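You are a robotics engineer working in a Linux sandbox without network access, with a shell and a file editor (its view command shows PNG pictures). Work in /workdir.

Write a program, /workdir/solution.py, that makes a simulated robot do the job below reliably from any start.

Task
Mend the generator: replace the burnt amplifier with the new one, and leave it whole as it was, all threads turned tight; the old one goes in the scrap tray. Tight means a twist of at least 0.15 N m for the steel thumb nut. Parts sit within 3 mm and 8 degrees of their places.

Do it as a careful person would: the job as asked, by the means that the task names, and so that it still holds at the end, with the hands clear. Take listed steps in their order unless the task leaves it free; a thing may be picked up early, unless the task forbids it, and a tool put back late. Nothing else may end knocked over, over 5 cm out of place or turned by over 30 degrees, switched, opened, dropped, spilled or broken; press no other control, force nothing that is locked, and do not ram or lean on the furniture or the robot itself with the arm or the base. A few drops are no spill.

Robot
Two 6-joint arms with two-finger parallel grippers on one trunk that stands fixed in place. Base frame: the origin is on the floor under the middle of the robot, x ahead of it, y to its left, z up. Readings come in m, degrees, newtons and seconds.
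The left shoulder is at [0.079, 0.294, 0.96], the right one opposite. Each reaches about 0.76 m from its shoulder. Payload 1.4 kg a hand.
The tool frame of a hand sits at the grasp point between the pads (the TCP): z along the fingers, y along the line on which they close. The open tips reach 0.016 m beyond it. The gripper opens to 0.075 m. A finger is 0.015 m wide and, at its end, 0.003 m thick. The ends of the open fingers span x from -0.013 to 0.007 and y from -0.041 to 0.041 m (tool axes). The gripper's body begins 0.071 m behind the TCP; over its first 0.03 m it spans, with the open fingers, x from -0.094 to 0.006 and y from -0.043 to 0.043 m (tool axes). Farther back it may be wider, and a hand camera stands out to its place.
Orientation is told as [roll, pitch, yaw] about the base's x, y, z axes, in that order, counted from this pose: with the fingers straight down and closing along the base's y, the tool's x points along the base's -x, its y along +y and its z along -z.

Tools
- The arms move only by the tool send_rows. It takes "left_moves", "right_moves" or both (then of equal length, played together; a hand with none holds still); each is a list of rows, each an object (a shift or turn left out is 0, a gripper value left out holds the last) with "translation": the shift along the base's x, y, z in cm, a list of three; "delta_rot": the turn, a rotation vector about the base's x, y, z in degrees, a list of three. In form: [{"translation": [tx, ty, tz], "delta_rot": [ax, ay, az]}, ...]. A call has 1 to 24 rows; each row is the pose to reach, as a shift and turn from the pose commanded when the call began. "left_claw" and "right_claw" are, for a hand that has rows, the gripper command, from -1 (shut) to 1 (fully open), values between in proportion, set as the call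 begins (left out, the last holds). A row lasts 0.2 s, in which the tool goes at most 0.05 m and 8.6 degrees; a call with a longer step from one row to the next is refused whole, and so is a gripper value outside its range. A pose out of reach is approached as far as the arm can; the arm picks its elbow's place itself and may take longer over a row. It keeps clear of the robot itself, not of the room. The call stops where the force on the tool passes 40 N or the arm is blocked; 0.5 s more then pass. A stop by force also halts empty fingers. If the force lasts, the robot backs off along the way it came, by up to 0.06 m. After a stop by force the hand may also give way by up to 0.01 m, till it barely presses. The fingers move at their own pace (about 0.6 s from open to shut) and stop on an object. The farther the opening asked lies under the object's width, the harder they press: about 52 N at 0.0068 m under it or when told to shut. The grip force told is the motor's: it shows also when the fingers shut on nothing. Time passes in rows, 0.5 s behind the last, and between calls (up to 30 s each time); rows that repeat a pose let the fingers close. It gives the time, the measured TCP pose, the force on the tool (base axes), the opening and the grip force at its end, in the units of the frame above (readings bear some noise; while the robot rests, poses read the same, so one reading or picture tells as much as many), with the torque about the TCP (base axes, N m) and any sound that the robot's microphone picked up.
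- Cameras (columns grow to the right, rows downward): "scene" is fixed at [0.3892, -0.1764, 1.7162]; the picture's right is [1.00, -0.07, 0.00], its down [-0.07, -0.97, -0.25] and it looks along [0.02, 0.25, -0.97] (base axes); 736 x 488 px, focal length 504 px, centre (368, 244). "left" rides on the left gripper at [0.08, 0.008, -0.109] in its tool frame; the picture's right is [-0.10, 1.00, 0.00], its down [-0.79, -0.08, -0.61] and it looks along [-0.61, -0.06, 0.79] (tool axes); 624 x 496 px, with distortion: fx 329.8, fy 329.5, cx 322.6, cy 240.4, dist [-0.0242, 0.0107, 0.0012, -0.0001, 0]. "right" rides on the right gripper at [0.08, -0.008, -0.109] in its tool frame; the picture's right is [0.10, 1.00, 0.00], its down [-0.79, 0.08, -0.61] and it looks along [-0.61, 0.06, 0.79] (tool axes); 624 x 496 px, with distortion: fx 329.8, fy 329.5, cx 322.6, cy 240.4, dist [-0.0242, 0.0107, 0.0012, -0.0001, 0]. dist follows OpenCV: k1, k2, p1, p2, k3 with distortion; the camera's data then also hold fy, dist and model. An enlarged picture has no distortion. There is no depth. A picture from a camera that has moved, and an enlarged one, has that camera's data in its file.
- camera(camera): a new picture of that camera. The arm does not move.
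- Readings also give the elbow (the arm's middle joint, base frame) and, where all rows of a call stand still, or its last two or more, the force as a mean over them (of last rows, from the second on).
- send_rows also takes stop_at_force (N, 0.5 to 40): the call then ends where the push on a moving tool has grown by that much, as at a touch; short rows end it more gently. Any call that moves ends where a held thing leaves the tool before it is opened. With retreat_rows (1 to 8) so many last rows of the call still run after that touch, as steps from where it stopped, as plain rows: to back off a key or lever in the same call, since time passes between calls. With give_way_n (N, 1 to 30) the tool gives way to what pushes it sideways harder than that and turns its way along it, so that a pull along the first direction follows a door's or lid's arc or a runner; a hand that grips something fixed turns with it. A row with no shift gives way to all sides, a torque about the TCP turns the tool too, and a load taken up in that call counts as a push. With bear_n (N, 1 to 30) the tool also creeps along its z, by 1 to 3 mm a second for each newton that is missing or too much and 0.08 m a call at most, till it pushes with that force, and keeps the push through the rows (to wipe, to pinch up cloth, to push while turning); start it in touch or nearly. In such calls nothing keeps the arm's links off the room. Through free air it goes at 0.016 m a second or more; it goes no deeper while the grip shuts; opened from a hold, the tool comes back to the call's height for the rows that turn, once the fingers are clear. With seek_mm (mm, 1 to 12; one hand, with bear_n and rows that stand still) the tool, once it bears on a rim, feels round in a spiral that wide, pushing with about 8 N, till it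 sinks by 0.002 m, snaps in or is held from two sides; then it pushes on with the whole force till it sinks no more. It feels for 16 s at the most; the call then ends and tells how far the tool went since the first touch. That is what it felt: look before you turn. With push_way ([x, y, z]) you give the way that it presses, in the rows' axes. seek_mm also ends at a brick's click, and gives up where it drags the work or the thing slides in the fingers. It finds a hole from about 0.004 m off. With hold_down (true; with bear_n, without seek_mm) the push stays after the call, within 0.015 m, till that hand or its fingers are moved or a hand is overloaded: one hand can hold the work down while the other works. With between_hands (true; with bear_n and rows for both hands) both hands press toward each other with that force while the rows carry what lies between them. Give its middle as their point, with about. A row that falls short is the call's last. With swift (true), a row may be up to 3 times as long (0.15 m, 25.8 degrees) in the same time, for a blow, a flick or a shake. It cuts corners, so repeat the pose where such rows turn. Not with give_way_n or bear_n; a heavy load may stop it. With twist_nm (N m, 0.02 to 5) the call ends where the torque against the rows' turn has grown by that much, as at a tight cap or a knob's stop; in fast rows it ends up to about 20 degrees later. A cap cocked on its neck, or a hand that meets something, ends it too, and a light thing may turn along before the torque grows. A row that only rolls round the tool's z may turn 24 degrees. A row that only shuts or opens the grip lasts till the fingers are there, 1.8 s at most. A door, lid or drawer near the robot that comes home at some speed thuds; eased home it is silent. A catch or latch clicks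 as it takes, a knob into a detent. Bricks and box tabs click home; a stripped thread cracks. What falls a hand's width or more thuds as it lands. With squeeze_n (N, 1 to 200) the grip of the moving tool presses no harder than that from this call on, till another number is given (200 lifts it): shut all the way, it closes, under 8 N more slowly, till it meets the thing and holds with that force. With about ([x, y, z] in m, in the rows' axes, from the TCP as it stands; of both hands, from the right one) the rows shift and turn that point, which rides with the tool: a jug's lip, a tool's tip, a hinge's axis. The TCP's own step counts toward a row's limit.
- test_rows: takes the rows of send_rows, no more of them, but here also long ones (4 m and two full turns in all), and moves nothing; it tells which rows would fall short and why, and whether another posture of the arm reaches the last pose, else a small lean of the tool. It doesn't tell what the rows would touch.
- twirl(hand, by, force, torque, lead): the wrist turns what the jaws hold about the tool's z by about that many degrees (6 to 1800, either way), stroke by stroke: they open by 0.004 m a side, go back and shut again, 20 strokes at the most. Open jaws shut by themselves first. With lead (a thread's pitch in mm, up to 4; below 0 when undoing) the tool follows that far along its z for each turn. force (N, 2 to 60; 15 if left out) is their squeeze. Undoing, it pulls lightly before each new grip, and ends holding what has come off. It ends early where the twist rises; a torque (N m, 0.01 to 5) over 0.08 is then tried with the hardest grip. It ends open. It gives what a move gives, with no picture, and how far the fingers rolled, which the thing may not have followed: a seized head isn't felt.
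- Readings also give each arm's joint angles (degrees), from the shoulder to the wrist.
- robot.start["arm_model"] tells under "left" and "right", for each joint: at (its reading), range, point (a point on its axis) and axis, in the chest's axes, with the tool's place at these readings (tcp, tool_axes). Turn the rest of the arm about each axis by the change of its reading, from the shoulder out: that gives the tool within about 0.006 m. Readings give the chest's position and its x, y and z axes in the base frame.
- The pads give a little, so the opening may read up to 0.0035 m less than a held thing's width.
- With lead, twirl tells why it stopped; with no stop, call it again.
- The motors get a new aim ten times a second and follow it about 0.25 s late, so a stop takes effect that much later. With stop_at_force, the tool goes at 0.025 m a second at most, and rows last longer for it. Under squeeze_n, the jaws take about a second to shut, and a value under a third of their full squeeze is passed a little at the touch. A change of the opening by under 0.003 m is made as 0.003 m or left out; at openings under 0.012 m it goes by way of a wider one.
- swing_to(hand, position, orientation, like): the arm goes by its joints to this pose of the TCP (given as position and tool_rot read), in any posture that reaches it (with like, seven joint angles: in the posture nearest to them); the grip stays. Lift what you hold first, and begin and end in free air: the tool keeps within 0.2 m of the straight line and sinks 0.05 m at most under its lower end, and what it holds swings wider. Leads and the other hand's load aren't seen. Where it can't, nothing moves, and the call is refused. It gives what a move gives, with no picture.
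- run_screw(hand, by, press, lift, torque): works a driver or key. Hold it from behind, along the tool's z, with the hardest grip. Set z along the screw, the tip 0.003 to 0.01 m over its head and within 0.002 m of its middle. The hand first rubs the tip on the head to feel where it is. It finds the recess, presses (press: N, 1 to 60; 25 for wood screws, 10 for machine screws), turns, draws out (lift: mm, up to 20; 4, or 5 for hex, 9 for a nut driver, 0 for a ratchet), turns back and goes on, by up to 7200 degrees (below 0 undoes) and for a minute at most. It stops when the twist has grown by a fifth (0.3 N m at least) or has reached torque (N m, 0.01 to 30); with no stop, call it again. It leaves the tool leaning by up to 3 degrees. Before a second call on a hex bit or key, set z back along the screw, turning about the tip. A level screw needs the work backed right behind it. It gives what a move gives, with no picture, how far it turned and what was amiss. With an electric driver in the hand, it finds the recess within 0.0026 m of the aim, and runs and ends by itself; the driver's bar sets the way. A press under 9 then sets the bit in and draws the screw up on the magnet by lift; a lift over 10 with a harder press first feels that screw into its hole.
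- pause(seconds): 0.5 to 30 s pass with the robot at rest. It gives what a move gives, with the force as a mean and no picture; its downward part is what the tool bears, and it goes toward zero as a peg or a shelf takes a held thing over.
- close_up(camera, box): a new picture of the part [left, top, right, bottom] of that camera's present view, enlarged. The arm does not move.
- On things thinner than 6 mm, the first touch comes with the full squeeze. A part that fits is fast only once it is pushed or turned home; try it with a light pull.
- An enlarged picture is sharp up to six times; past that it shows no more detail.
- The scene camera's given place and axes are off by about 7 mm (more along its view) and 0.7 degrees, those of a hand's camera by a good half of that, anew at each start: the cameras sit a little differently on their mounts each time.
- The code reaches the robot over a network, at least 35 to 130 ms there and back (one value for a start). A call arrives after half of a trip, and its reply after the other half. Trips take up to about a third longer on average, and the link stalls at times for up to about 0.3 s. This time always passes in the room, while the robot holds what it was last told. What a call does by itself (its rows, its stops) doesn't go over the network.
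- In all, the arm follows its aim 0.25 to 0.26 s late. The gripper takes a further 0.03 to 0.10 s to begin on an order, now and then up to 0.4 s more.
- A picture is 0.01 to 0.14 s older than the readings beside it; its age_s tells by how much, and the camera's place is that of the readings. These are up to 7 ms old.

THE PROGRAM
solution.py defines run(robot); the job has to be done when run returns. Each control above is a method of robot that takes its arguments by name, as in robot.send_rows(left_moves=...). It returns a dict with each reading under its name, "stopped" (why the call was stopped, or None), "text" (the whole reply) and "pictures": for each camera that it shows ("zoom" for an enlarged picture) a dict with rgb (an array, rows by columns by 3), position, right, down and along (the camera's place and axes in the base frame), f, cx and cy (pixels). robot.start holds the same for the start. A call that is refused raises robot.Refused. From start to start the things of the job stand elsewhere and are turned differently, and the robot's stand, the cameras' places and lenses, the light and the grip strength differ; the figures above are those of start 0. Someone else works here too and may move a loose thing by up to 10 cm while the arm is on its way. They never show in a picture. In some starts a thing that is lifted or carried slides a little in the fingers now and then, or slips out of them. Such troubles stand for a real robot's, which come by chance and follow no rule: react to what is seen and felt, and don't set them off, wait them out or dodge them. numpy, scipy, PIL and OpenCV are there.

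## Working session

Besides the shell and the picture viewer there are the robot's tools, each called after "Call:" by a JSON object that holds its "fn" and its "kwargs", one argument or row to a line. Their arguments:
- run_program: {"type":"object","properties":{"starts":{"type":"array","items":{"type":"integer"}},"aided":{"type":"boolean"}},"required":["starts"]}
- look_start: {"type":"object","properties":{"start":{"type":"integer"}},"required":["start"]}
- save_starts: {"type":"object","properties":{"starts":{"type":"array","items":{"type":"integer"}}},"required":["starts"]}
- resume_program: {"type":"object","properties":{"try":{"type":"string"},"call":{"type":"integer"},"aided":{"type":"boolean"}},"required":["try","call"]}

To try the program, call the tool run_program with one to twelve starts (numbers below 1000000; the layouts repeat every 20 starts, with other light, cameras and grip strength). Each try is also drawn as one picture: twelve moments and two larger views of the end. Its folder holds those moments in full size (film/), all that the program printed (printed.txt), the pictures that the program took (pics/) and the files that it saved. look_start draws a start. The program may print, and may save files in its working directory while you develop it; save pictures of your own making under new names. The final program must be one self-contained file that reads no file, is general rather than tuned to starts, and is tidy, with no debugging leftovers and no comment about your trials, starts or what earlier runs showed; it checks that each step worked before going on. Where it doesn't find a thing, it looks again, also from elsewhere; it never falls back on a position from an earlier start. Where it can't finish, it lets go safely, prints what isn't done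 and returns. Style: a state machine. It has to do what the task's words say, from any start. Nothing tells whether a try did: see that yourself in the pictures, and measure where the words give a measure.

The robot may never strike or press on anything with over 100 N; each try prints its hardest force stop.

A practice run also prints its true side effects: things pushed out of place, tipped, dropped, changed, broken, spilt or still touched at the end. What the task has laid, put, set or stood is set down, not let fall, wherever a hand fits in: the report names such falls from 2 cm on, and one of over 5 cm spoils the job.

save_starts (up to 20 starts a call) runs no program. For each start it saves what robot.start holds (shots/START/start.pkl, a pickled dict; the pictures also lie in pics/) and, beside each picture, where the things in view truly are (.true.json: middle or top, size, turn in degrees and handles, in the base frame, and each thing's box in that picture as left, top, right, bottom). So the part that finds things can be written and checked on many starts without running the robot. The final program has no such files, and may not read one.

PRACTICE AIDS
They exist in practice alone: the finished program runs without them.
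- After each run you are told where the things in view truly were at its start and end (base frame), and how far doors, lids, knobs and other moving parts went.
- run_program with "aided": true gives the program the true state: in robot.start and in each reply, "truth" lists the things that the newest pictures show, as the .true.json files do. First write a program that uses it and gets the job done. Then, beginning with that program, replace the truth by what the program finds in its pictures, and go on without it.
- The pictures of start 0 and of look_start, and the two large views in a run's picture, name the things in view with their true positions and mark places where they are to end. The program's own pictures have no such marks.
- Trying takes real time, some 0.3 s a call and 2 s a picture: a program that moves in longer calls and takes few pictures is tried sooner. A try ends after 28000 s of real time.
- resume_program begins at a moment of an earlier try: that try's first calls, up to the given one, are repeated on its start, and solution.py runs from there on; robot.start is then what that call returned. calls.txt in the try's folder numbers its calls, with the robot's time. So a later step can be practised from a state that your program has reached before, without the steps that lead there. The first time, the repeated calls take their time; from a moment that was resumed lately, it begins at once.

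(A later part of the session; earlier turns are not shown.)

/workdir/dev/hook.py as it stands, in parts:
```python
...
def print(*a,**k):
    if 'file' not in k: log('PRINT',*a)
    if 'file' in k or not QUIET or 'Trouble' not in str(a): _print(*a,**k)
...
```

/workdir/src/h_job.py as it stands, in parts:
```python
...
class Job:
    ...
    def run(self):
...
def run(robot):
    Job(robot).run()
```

Call:
{"fn": "run_program", "kwargs": {
  "starts": [3000,3001,3002,3003,3004,3005,3006,3007,3013,3016,3019,3021]
}}

```text
start 3000: the program ran to its end; ended at 1172 s after 588 calls; force stops 0; side effects: none; picture: runs/064_start3000/film.png
truly, at the start (base frame, m): generator cover middle [0.407, 0.088, 0.79], turned -45.0 degrees; amplifier middle [0.575, 0.026, 0.756], turned -145.0 degrees; steel thumb nut middle [0.385, 0.149, 0.792], turned -45.0 degrees; steel thumb nut middle [0.467, 0.067, 0.792], turned -45.0 degrees; ribbed knob middle [0.366, 0.09, 0.794], turned -45.0 degrees; ribbed knob middle [0.408, 0.047, 0.794], turned -45.0 degrees; scrap tray top [0.557, -0.109, 0.75], turned -154.0 degrees; generator case middle [0.407, 0.088, 0.771], turned -45.0 degrees; repair work board middle [0.421, 0.103, 0.747], turned -45.0 degrees; scrap tray middle [0.557, -0.109, 0.758], turned 26.0 degrees; generator leaflet middle [0.643, 0.302, 0.873], turned -52.0 degrees; folded club t-shirt middle [0.232, 0.567, 0.771], turned -44.0 degrees; folded club t-shirt middle [0.235, 0.576, 0.75], turned -46.0 degrees
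truly, at the end (base frame, m): generator cover middle [0.413, 0.094, 0.79], turned -45.0 degrees; steel thumb nut middle [0.391, 0.155, 0.792], turned 176.0 degrees; steel thumb nut middle [0.473, 0.073, 0.792], turned -42.0 degrees; ribbed knob middle [0.372, 0.095, 0.794], turned -45.0 degrees; ribbed knob middle [0.414, 0.053, 0.794], turned -46.0 degrees; burnt amplifier middle [0.557, -0.112, 0.76], turned -95.0 degrees; scrap tray top [0.557, -0.109, 0.75], turned -154.0 degrees; folded club t-shirt middle [0.232, 0.567, 0.771], turned -44.0 degrees; folded club t-shirt middle [0.235, 0.576, 0.75], turned -46.0 degrees
The generator is mended.

start 3001: the program ran to its end; ended at 1008 s after 487 calls; force stops 0; side effects: none; picture: runs/064_start3001/film.png
truly, at the start (base frame, m): generator cover middle [0.371, 0.124, 0.79], turned -45.0 degrees; amplifier middle [0.327, 0.243, 0.756], turned -16.0 degrees; steel thumb nut middle [0.35, 0.185, 0.792], turned -45.0 degrees; steel thumb nut middle [0.432, 0.103, 0.792], turned -45.0 degrees; ribbed knob middle [0.33, 0.125, 0.794], turned -45.0 degrees; ribbed knob middle [0.373, 0.083, 0.794], turned -45.0 degrees; scrap tray top [0.54, 0.059, 0.75], turned -150.0 degrees; generator case middle [0.371, 0.124, 0.771], turned -45.0 degrees; repair work board middle [0.385, 0.138, 0.747], turned -45.0 degrees; generator leaflet middle [0.53, 0.404, 0.873], turned -40.0 degrees; scrap tray middle [0.54, 0.059, 0.758], turned 30.0 degrees; folded club t-shirt middle [0.196, 0.602, 0.771], turned -44.0 degrees
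truly, at the end (base frame, m): generator cover middle [0.371, 0.124, 0.79], turned -45.0 degrees; steel thumb nut middle [0.351, 0.185, 0.792], turned 2.0 degrees; steel thumb nut middle [0.432, 0.103, 0.792], turned 68.0 degrees; ribbed knob middle [0.331, 0.126, 0.794], turned -46.0 degrees; ribbed knob middle [0.373, 0.083, 0.794], turned -44.0 degrees; burnt amplifier middle [0.538, 0.063, 0.76], turned 90.0 degrees; scrap tray top [0.54, 0.059, 0.75], turned -150.0 degrees; folded club t-shirt middle [0.196, 0.602, 0.771], turned -44.0 degrees; folded club t-shirt middle [0.199, 0.612, 0.75], turned -46.0 degrees; generator leaflet middle [0.53, 0.404, 0.873], turned -40.0 degrees; generator case middle [0.372, 0.124, 0.771], turned -45.0 degrees; repair work board middle [0.385, 0.138, 0.747], turned -45.0 degrees
Trouble in 'turn the nuts on tight': the right nut has been moved.
The generator is mended.

start 3002: the program ran to its end; ended at 1001 s after 476 calls; force stops 0; side effects: none; picture: runs/064_start3002/film.png
truly, at the start (base frame, m): generator cover middle [0.336, 0.088, 0.79], turned -45.0 degrees; amplifier middle [0.431, -0.111, 0.756], turned 12.0 degrees; steel thumb nut middle [0.315, 0.149, 0.792], turned -45.0 degrees; steel thumb nut middle [0.397, 0.067, 0.792], turned -45.0 degrees; ribbed knob middle [0.295, 0.09, 0.794], turned -45.0 degrees; ribbed knob middle [0.337, 0.047, 0.794], turned -45.0 degrees; scrap tray top [0.488, 0.024, 0.75], turned 19.0 degrees; generator case middle [0.336, 0.088, 0.771], turned -45.0 degrees; repair work board middle [0.35, 0.103, 0.747], turned -45.0 degrees; generator leaflet middle [0.487, 0.379, 0.873], turned -43.0 degrees; scrap tray middle [0.488, 0.024, 0.758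], turned -161.0 degrees
truly, at the end (base frame, m): generator cover middle [0.337, 0.089, 0.79], turned -46.0 degrees; steel thumb nut middle [0.398, 0.068, 0.792], turned -57.0 degrees; ribbed knob middle [0.296, 0.091, 0.794], turned -46.0 degrees; ribbed knob middle [0.338, 0.048, 0.794], turned -45.0 degrees; burnt amplifier middle [0.49, 0.025, 0.76], turned 79.0 degrees; scrap tray top [0.488, 0.024, 0.75], turned 19.0 degrees; generator leaflet middle [0.487, 0.379, 0.873], turned -43.0 degrees; generator case middle [0.337, 0.089, 0.771], turned -45.0 degrees; repair work board middle [0.35, 0.102, 0.747], turned -45.0 degrees
The generator is mended.

start 3003: the program ran to its end; ended at 1176 s after 555 calls; force stops 0; side effects: none; picture: runs/064_start3003/film.png
truly, at the start (base frame, m): generator cover middle [0.477, 0.159, 0.79], turned -45.0 degrees; amplifier middle [0.472, 0.028, 0.756], turned 95.0 degrees; steel thumb nut middle [0.456, 0.22, 0.792], turned -45.0 degrees; steel thumb nut middle [0.538, 0.138, 0.792], turned -45.0 degrees; ribbed knob middle [0.436, 0.161, 0.794], turned -45.0 degrees; ribbed knob middle [0.479, 0.118, 0.794], turned -45.0 degrees; scrap tray top [0.686, 0.007, 0.75], turned 135.0 degrees; generator case middle [0.477, 0.159, 0.771], turned -45.0 degrees; repair work board middle [0.491, 0.173, 0.747], turned -45.0 degrees; generator leaflet middle [0.704, 0.376, 0.873], turned -40.0 degrees
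truly, at the end (base frame, m): generator cover middle [0.482, 0.169, 0.79], turned -46.0 degrees; steel thumb nut middle [0.462, 0.23, 0.792], turned -11.0 degrees; steel thumb nut middle [0.543, 0.146, 0.792], turned -18.0 degrees; ribbed knob middle [0.442, 0.171, 0.794], turned -46.0 degrees; ribbed knob middle [0.484, 0.127, 0.794], turned -46.0 degrees; burnt amplifier middle [0.68, 0.011, 0.76], turned -45.0 degrees; scrap tray top [0.686, 0.007, 0.75], turned 135.0 degrees; folded club t-shirt middle [0.302, 0.638, 0.771], turned -44.0 degrees; folded club t-shirt middle [0.305, 0.647, 0.75], turned -46.0 degrees
The generator is mended.

start 3004: the program ran to its end; ended at 1099 s after 529 calls; force stops 0; side effects: none; picture: runs/064_start3004/film.png
truly, at the start (base frame, m): generator cover middle [0.477, 0.159, 0.79], turned -45.0 degrees; amplifier middle [0.482, 0.032, 0.756], turned 95.0 degrees; steel thumb nut middle [0.456, 0.22, 0.792], turned -45.0 degrees; steel thumb nut middle [0.538, 0.138, 0.792], turned -45.0 degrees; ribbed knob middle [0.436, 0.161, 0.794], turned -45.0 degrees; ribbed knob middle [0.479, 0.118, 0.794], turned -45.0 degrees; scrap tray top [0.611, 0.1, 0.75], turned -137.0 degrees; generator case middle [0.477, 0.159, 0.771], turned -45.0 degrees; repair work board middle [0.491, 0.173, 0.747], turned -45.0 degrees; scrap tray middle [0.611, 0.1, 0.758], turned 43.0 degrees; folded club t-shirt middle [0.302, 0.638, 0.771], turned -44.0 degrees; folded club t-shirt middle [0.305, 0.647, 0.75], turned -46.0 degrees; generator leaflet middle [0.714, 0.346, 0.873], turned -45.0 degrees
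truly, at the end (base frame, m): generator cover middle [0.485, 0.165, 0.79], turned -45.0 degrees; steel thumb nut middle [0.464, 0.226, 0.792], turned -9.0 degrees; steel thumb nut middle [0.546, 0.145, 0.792], turned 123.0 degrees; ribbed knob middle [0.444, 0.167, 0.794], turned -45.0 degrees; ribbed knob middle [0.487, 0.125, 0.794], turned -45.0 degrees; burnt amplifier middle [0.604, 0.105, 0.76], turned -17.0 degrees; scrap tray top [0.611, 0.1, 0.75], turned -137.0 degrees; folded club t-shirt middle [0.302, 0.638, 0.771], turned -44.0 degrees; folded club t-shirt middle [0.305, 0.647, 0.75], turned -46.0 degrees; generator case middle [0.485, 0.166, 0.771], turned -45.0 degrees
The generator is mended.

start 3005: the program ran to its end; ended at 1030 s after 500 calls; force stops 0; side effects: none; picture: runs/064_start3005/film.png
truly, at the start (base frame, m): generator cover middle [0.407, 0.018, 0.79], turned -45.0 degrees; amplifier middle [0.464, -0.147, 0.756], turned -36.0 degrees; steel thumb nut middle [0.385, 0.078, 0.792], turned -45.0 degrees; steel thumb nut middle [0.467, -0.004, 0.792], turned -45.0 degrees; ribbed knob middle [0.366, 0.019, 0.794], turned -45.0 degrees; ribbed knob middle [0.408, -0.023, 0.794], turned -45.0 degrees; scrap tray top [0.615, -0.134, 0.75], turned 135.0 degrees; generator case middle [0.407, 0.018, 0.771], turned -45.0 degrees; repair work board middle [0.421, 0.032, 0.747], turned -45.0 degrees; scrap tray middle [0.615, -0.134, 0.758], turned -45.0 degrees; generator leaflet middle [0.619, 0.282, 0.873], turned -41.0 degrees
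truly, at the end (base frame, m): generator cover middle [0.413, 0.025, 0.79], turned -46.0 degrees; steel thumb nut middle [0.392, 0.086, 0.792], turned 12.0 degrees; steel thumb nut middle [0.473, 0.003, 0.792], turned -18.0 degrees; ribbed knob middle [0.371, 0.027, 0.794], turned -44.0 degrees; ribbed knob middle [0.413, -0.016, 0.794], turned -44.0 degrees; burnt amplifier middle [0.6, -0.136, 0.76], turned -165.0 degrees; scrap tray top [0.615, -0.134, 0.75], turned 135.0 degrees; folded club t-shirt middle [0.232, 0.496, 0.771], turned -44.0 degrees; folded club t-shirt middle [0.235, 0.506, 0.75], turned -46.0 degrees
The generator is mended.

start 3006: the program ran to its end; ended at 1137 s after 558 calls; force stops 0; side effects: none; picture: runs/064_start3006/film.png
truly, at the start (base frame, m): generator cover middle [0.477, 0.018, 0.79], turned -45.0 degrees; amplifier middle [0.474, -0.141, 0.756], turned -130.0 degrees; steel thumb nut middle [0.456, 0.078, 0.792], turned -45.0 degrees; steel thumb nut middle [0.538, -0.004, 0.792], turned -45.0 degrees; ribbed knob middle [0.436, 0.019, 0.794], turned -45.0 degrees; ribbed knob middle [0.479, -0.023, 0.794], turned -45.0 degrees; scrap tray top [0.615, -0.181, 0.75], turned -94.0 degrees; generator case middle [0.477, 0.018, 0.771], turned -45.0 degrees; repair work board middle [0.491, 0.032, 0.747], turned -45.0 degrees; generator leaflet middle [0.614, 0.296, 0.873], turned -44.0 degrees; scrap tray middle [0.615, -0.181, 0.758], turned 86.0 degrees; folded club t-shirt middle [0.302, 0.496, 0.771], turned -44.0 degrees
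truly, at the end (base frame, m): generator cover middle [0.485, 0.019, 0.79], turned -45.0 degrees; steel thumb nut middle [0.464, 0.08, 0.792], turned -4.0 degrees; steel thumb nut middle [0.546, -0.003, 0.792], turned -41.0 degrees; ribbed knob middle [0.444, 0.02, 0.794], turned -47.0 degrees; ribbed knob middle [0.486, -0.022, 0.794], turned -47.0 degrees; burnt amplifier middle [0.607, -0.176, 0.76], turned -33.0 degrees; scrap tray top [0.615, -0.181, 0.75], turned -94.0 degrees; folded club t-shirt middle [0.302, 0.496, 0.771], turned -44.0 degrees; folded club t-shirt middle [0.305, 0.506, 0.75], turned -46.0 degrees; generator leaflet middle [0.614, 0.296, 0.873], turned -44.0 degrees
The generator is mended.

start 3007: the program ran to its end; ended at 1082 s after 531 calls; force stops 0; side effects: none; picture: runs/064_start3007/film.png
truly, at the start (base frame, m): generator cover middle [0.371, 0.194, 0.79], turned -45.0 degrees; amplifier middle [0.523, 0.108, 0.756], turned 36.0 degrees; steel thumb nut middle [0.35, 0.255, 0.792], turned -45.0 degrees; steel thumb nut middle [0.432, 0.173, 0.792], turned -45.0 degrees; ribbed knob middle [0.33, 0.196, 0.794], turned -45.0 degrees; ribbed knob middle [0.373, 0.153, 0.794], turned -45.0 degrees; scrap tray top [0.58, 0.042, 0.75], turned 135.0 degrees; generator case middle [0.371, 0.194, 0.771], turned -45.0 degrees; repair work board middle [0.385, 0.209, 0.747], turned -45.0 degrees; scrap tray middle [0.58, 0.042, 0.758], turned -45.0 degrees; generator leaflet middle [0.617, 0.428, 0.873], turned -48.0 degrees
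truly, at the end (base frame, m): generator cover middle [0.371, 0.194, 0.79], turned -45.0 degrees; steel thumb nut middle [0.35, 0.256, 0.792], turned -3.0 degrees; steel thumb nut middle [0.432, 0.174, 0.792], turned 41.0 degrees; ribbed knob middle [0.33, 0.196, 0.794], turned -45.0 degrees; ribbed knob middle [0.373, 0.154, 0.794], turned -46.0 degrees; burnt amplifier middle [0.562, 0.054, 0.76], turned -15.0 degrees; scrap tray top [0.58, 0.042, 0.75], turned 135.0 degrees; folded club t-shirt middle [0.196, 0.673, 0.771], turned -44.0 degrees; generator case middle [0.371, 0.195, 0.771], turned -45.0 degrees; repair work board middle [0.385, 0.209, 0.747], turned -45.0 degrees; generator leaflet middle [0.617, 0.428, 0.873], turned -48.0 degrees
Trouble in 'plug in the new amplifier': the left arm stopped: stopped in row 23 (left hand): the held thing left the tool; the commanded pose is now the measured one.
Trouble in 'turn the nuts on tight': the right nut has been moved.
The generator is mended.

start 3013: the program ran to its end; ended at 1172 s after 548 calls; force stops 0; side effects: none; picture: runs/064_start3013/film.png
truly, at the start (base frame, m): generator cover middle [0.442, 0.124, 0.79], turned -45.0 degrees; amplifier middle [0.313, 0.11, 0.756], turned 93.0 degrees; steel thumb nut middle [0.421, 0.185, 0.792], turned -45.0 degrees; steel thumb nut middle [0.503, 0.103, 0.792], turned -45.0 degrees; ribbed knob middle [0.401, 0.125, 0.794], turned -45.0 degrees; ribbed knob middle [0.443, 0.083, 0.794], turned -45.0 degrees; scrap tray top [0.651, -0.028, 0.75], turned 135.0 degrees; generator case middle [0.442, 0.124, 0.771], turned -45.0 degrees; repair work board middle [0.456, 0.138, 0.747], turned -45.0 degrees; generator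 leaflet middle [0.659, 0.345, 0.873], turned -41.0 degrees; folded club t-shirt middle [0.267, 0.602, 0.771], turned -44.0 degrees; scrap tray middle [0.651, -0.028, 0.758], turned -45.0 degrees
truly, at the end (base frame, m): generator cover middle [0.451, 0.125, 0.79], turned -44.0 degrees; steel thumb nut middle [0.428, 0.186, 0.792], turned -175.0 degrees; steel thumb nut middle [0.512, 0.105, 0.792], turned 90.0 degrees; ribbed knob middle [0.41, 0.126, 0.794], turned -44.0 degrees; ribbed knob middle [0.453, 0.084, 0.794], turned -45.0 degrees; burnt amplifier middle [0.634, -0.014, 0.76], turned -48.0 degrees; scrap tray top [0.649, -0.027, 0.75], turned 135.0 degrees; folded club t-shirt middle [0.267, 0.602, 0.771], turned -44.0 degrees; folded club t-shirt middle [0.27, 0.612, 0.75], turned -46.0 degrees
The generator is mended.

start 3016: the program ran to its end; ended at 1185 s after 553 calls; force stops 0; side effects: none; picture: runs/064_start3016/film.png
truly, at the start (base frame, m): generator cover middle [0.477, 0.018, 0.79], turned -45.0 degrees; amplifier middle [0.431, 0.157, 0.756], turned -30.0 degrees; steel thumb nut middle [0.456, 0.078, 0.792], turned -45.0 degrees; steel thumb nut middle [0.538, -0.004, 0.792], turned -45.0 degrees; ribbed knob middle [0.436, 0.019, 0.794], turned -45.0 degrees; ribbed knob middle [0.479, -0.023, 0.794], turned -45.0 degrees; scrap tray top [0.635, -0.041, 0.75], turned -4.0 degrees; generator case middle [0.477, 0.018, 0.771], turned -45.0 degrees; repair work board middle [0.491, 0.032, 0.747], turned -45.0 degrees; generator leaflet middle [0.668, 0.26, 0.873], turned -44.0 degrees; folded club t-shirt middle [0.302, 0.496, 0.771], turned -44.0 degrees; folded club t-shirt middle [0.305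, 0.506, 0.75], turned -46.0 degrees; scrap tray middle [0.635, -0.041, 0.758], turned 176.0 degrees
truly, at the end (base frame, m): generator cover middle [0.482, 0.025, 0.79], turned -44.0 degrees; steel thumb nut middle [0.46, 0.086, 0.792], turned 13.0 degrees; steel thumb nut middle [0.543, 0.005, 0.792], turned -23.0 degrees; ribbed knob middle [0.441, 0.026, 0.794], turned -44.0 degrees; ribbed knob middle [0.484, -0.015, 0.794], turned -43.0 degrees; burnt amplifier middle [0.626, -0.045, 0.76], turned 26.0 degrees; scrap tray top [0.635, -0.041, 0.75], turned -4.0 degrees; folded club t-shirt middle [0.302, 0.496, 0.771], turned -44.0 degrees; folded club t-shirt middle [0.305, 0.506, 0.75], turned -46.0 degrees
The generator is mended.

start 3019: the program ran to its end; ended at 1086 s after 524 calls; force stops 0; side effects: none; picture: runs/064_start3019/film.png
truly, at the start (base frame, m): generator cover middle [0.407, 0.088, 0.79], turned -45.0 degrees; amplifier middle [0.266, 0.081, 0.756], turned 150.0 degrees; steel thumb nut middle [0.385, 0.149, 0.792], turned -45.0 degrees; steel thumb nut middle [0.467, 0.067, 0.792], turned -45.0 degrees; ribbed knob middle [0.366, 0.09, 0.794], turned -45.0 degrees; ribbed knob middle [0.408, 0.047, 0.794], turned -45.0 degrees; scrap tray top [0.615, -0.064, 0.75], turned 135.0 degrees; generator case middle [0.407, 0.088, 0.771], turned -45.0 degrees; repair work board middle [0.421, 0.103, 0.747], turned -45.0 degrees; generator leaflet middle [0.626, 0.329, 0.873], turned -54.0 degrees; scrap tray middle [0.615, -0.064, 0.758], turned -45.0 degrees; folded club t-shirt middle [0.232, 0.567, 0.771], turned -44.0 degrees
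truly, at the end (base frame, m): generator cover middle [0.414, 0.095, 0.79], turned -45.0 degrees; steel thumb nut middle [0.394, 0.155, 0.792], turned -28.0 degrees; steel thumb nut middle [0.475, 0.072, 0.792], turned 29.0 degrees; ribbed knob middle [0.373, 0.096, 0.794], turned -45.0 degrees; ribbed knob middle [0.415, 0.053, 0.794], turned -54.0 degrees; burnt amplifier middle [0.604, -0.069, 0.76], turned -165.0 degrees; scrap tray top [0.615, -0.064, 0.75], turned 135.0 degrees; folded club t-shirt middle [0.232, 0.567, 0.771], turned -44.0 degrees; folded club t-shirt middle [0.235, 0.576, 0.75], turned -46.0 degrees
The generator is mended.

start 3021: the program ran to its end; ended at 994 s after 481 calls; force stops 0; side effects: none; picture: runs/064_start3021/film.png
truly, at the start (base frame, m): generator cover middle [0.371, 0.124, 0.79], turned -45.0 degrees; amplifier middle [0.327, 0.243, 0.756], turned -15.0 degrees; steel thumb nut middle [0.35, 0.185, 0.792], turned -45.0 degrees; steel thumb nut middle [0.432, 0.103, 0.792], turned -45.0 degrees; ribbed knob middle [0.33, 0.125, 0.794], turned -45.0 degrees; ribbed knob middle [0.373, 0.083, 0.794], turned -45.0 degrees; scrap tray top [0.54, 0.059, 0.75], turned -150.0 degrees; generator case middle [0.371, 0.124, 0.771], turned -45.0 degrees; repair work board middle [0.385, 0.138, 0.747], turned -45.0 degrees; generator leaflet middle [0.53, 0.404, 0.873], turned -40.0 degrees; scrap tray middle [0.54, 0.059, 0.758], turned 30.0 degrees; folded club t-shirt middle [0.196, 0.602, 0.771], turned -44.0 degrees; folded club t-shirt middle [0.199, 0.612, 0.75], turned -46.0 degrees
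truly, at the end (base frame, m): generator cover middle [0.373, 0.125, 0.79], turned -46.0 degrees; steel thumb nut middle [0.352, 0.186, 0.792], turned 9.0 degrees; steel thumb nut middle [0.433, 0.103, 0.792], turned -12.0 degrees; ribbed knob middle [0.331, 0.127, 0.794], turned -46.0 degrees; ribbed knob middle [0.373, 0.084, 0.794], turned -46.0 degrees; burnt amplifier middle [0.535, 0.061, 0.76], turned -30.0 degrees; scrap tray top [0.54, 0.059, 0.75], turned -150.0 degrees; folded club t-shirt middle [0.196, 0.602, 0.771], turned -44.0 degrees; folded club t-shirt middle [0.199, 0.612, 0.75], turned -46.0 degrees; generator leaflet middle [0.53, 0.404, 0.873], turned -40.0 degrees; generator case middle [0.372, 0.125, 0.771], turned -46.0 degrees; repair work board middle [0.385, 0.138, 0.747], turned -45.0 degrees
The generator is mended.
```

View /workdir/runs/064_start3002/film.png

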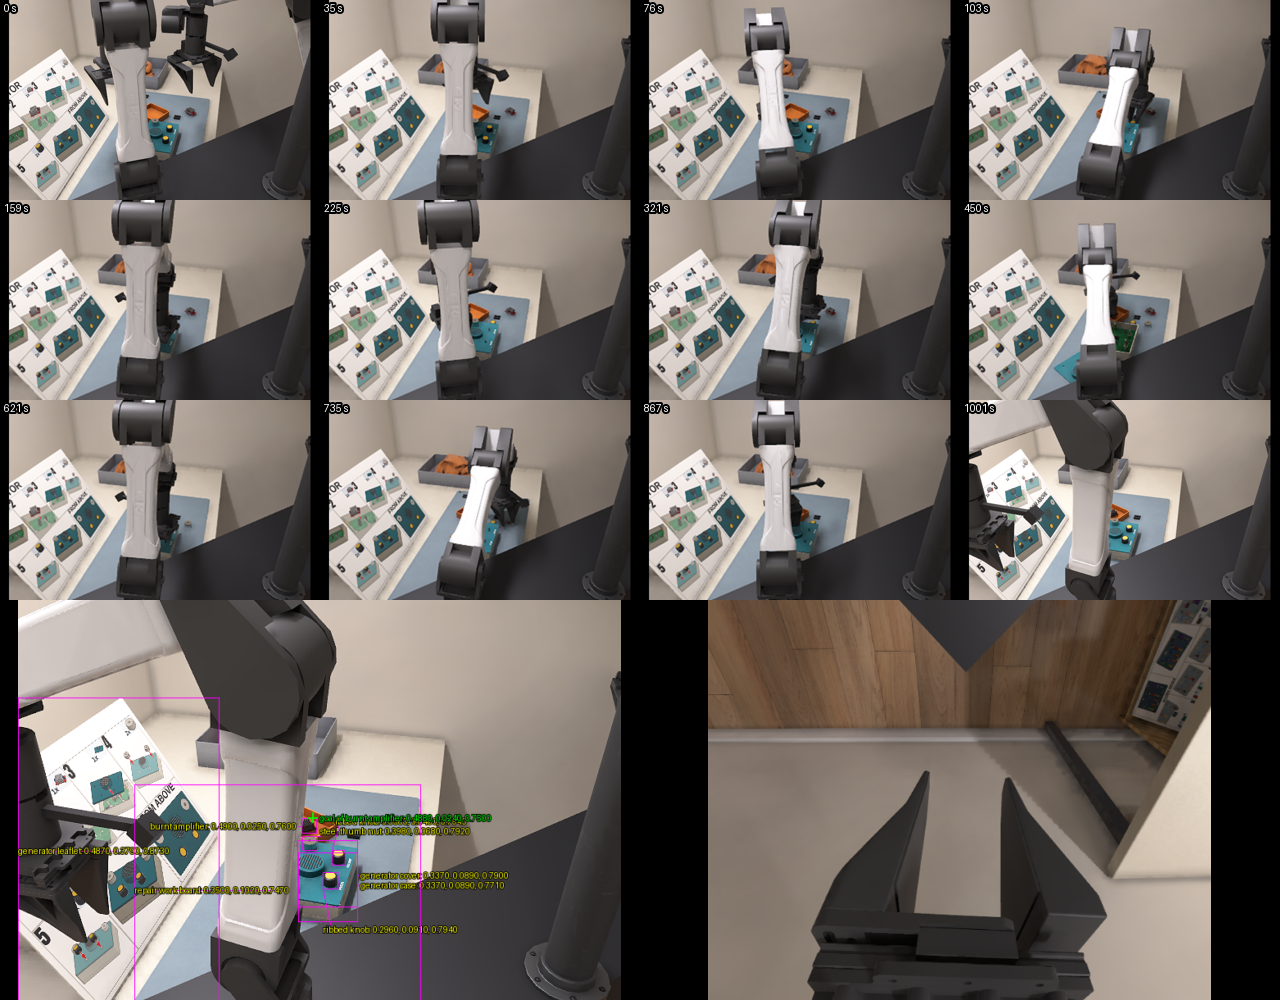

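```bash
cd /workdir; ls runs/064_start3002/film; ls runs/064_start3002/pics | tail -8; ls runs/064_start3002/pics | wc -l; cat dev/pics.py; ls runs/064_start3019/pics | grep png | tr '\n' ' ' | cut -c1-3000
```

```text
00_0s.png
01_35s.png
02_76s.png
03_103s.png
04_159s.png
05_225s.png
06_321s.png
07_450s.png
08_621s.png
09_735s.png
10_867s.png
11_1001s.png
519_left.json
519_left.png
522_left.json
522_left.png
527_left.json
527_left.png
528_zoom.json
528_zoom.png
330
import sys,glob,cv2,numpy as np
run=sys.argv[1]; want=list(map(int,sys.argv[2:]))
calls=[int(l.split()[0]) for l in open(f'/workdir/runs/{run}/calls.txt') if l.split()[-1] in('camera','close_up')]
files=[f for f in sorted(glob.glob(f'/workdir/runs/{run}/pics/*.png'),key=lambda f:int(f.split('/')[-1].split('_')[0])) if not f.split('/')[-1].startswith('000')]
print(len(calls),len(files)); m=dict(zip(calls,files)); ims=[]
for w in want:
    c=min(calls,key=lambda c:abs(c-w)); im=cv2.resize(cv2.imread(m[c]),(520,413)); cv2.putText(im,str(c),(4,22),0,.8,(0,255,255),2); ims.append(im)
ims+=[ims[0]*0]*(-len(ims)%3)
cv2.imwrite('/workdir/view/m.png',np.vstack([np.hstack(ims[i:i+3]) for i in range(0,len(ims),3)]))
000_left.png 000_right.png 000_scene.png 001_scene.png 002_zoom.png 006_right.png 008_right.png 011_right.png 015_left.png 018_left.png 020_left.png 023_left.png 024_zoom.png 027_left.png 028_zoom.png 030_left.png 033_left.png 035_left.png 038_left.png 040_left.png 051_left.png 054_left.png 056_left.png 064_left.png 066_zoom.png 073_left.png 075_left.png 083_left.png 085_zoom.png 093_left.png 095_left.png 100_left.png 105_left.png 110_left.png 115_left.png 120_left.png 125_left.png 129_left.png 134_left.png 139_left.png 147_left.png 149_zoom.png 156_left.png 161_left.png 165_left.png 170_left.png 174_left.png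 180_left.png 185_left.png 189_left.png 195_left.png 199_left.png 204_left.png 211_left.png 214_zoom.png 219_left.png 221_left.png 225_left.png 230_left.png 232_zoom.png 239_right.png 240_zoom.png 244_left.png 246_left.png 253_left.png 255_zoom.png 261_right.png 262_zoom.png 266_zoom.png 268_zoom.png 272_zoom.png 277_right.png 278_zoom.png 279_right.png 280_zoom.png 284_left.png 285_zoom.png 287_zoom.png 289_zoom.png 292_left.png 293_zoom.png 295_left.png 297_left.png 301_left.png 306_left.png 307_zoom.png 309_left.png 311_left.png 312_zoom.png 314_zoom.png 316_zoom.png 320_zoom.png 328_left.png 329_zoom.png 331_left.png 332_zoom.png 334_zoom.png 336_zoom.png 340_left.png 341_zoom.png 343_left.png 345_left.png 347_left.png 350_left.png 355_left.png 356_zoom.png 359_left.png 363_left.png 367_left.png 371_left.png 375_left.png 380_left.png 384_left.png 388_left.png 393_left.png 397_left.png 401_left.png 405_left.png 412_left.png 413_zoom.png 415_left.png 416_zoom.png 418_zoom.png 421_zoom.png 425_left.png 426_zoom.png 428_left.png 431_left.png 436_left.png 437_zoom.png 441_left.png 443_left.png 447_left.png 451_left.png 455_left.png 460_left.png 464_left.png 469_left.png 473_left.png 477_left.png 484_left.png 488_left.png 494_left.png 495_zoom.png 497_left.png 498_zoom.png 500_zoom.png 506_zoom.png 510_left.png 511_zoom.png 513_left.png 516_left.png 521_left.png 522_zoom.png 524_left.png 525_zoom.png 527_zoom.png 530_zoom.png 534_left.png 536_zoom.png 541_left.png 542_zoom.png 544_zoom.png 546_zoom.png 550_left.png 551_zoom.png 553_left.png 555_left.png 558_left.png 563_left.png 564_zoom.png 568_left.png 570_left.png 578_left.png 
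```

```bash
cd /workdir && python3 - <<'EOF'
import cv2,numpy as np,glob
def load(run,names):
    out=[]
    for n in names:
        im=cv2.resize(cv2.imread(f'runs/{run}/pics/{n}.png'),(520,413)); im=np.clip((im/255)**.7*255,0,255).astype(np.uint8); cv2.putText(im,run[-4:]+' '+n,(4,22),0,.8,(0,255,255),2); out.append(im)
    return out
fs=[f.split('/')[-1][:-4] for f in sorted(glob.glob('runs/064_start3002/pics/*.png'))]
print(fs[-32:])
L=[f for f in fs if 'left' in f]
ims=load('064_start3002',[L[-8],L[-7],L[-1]])+load('064_start3019',['075_left','085_zoom','542_zoom','546_zoom','551_zoom','564_zoom'])
cv2.imwrite('view/m.png',np.vstack([np.hstack(ims[i:i+3]) for i in range(0,len(ims),3)]))
EOF
```

```text
['450_left', '454_left', '458_left', '466_left', '467_zoom', '469_left', '470_zoom', '472_zoom', '476_zoom', '479_left', '480_zoom', '482_left', '484_left', '486_left', '489_left', '491_left', '492_zoom', '494_left', '496_left', '499_left', '504_left', '505_zoom', '508_left', '509_zoom', '511_zoom', '513_zoom', '516_left', '517_zoom', '519_left', '522_left', '527_left', '528_zoom']
```

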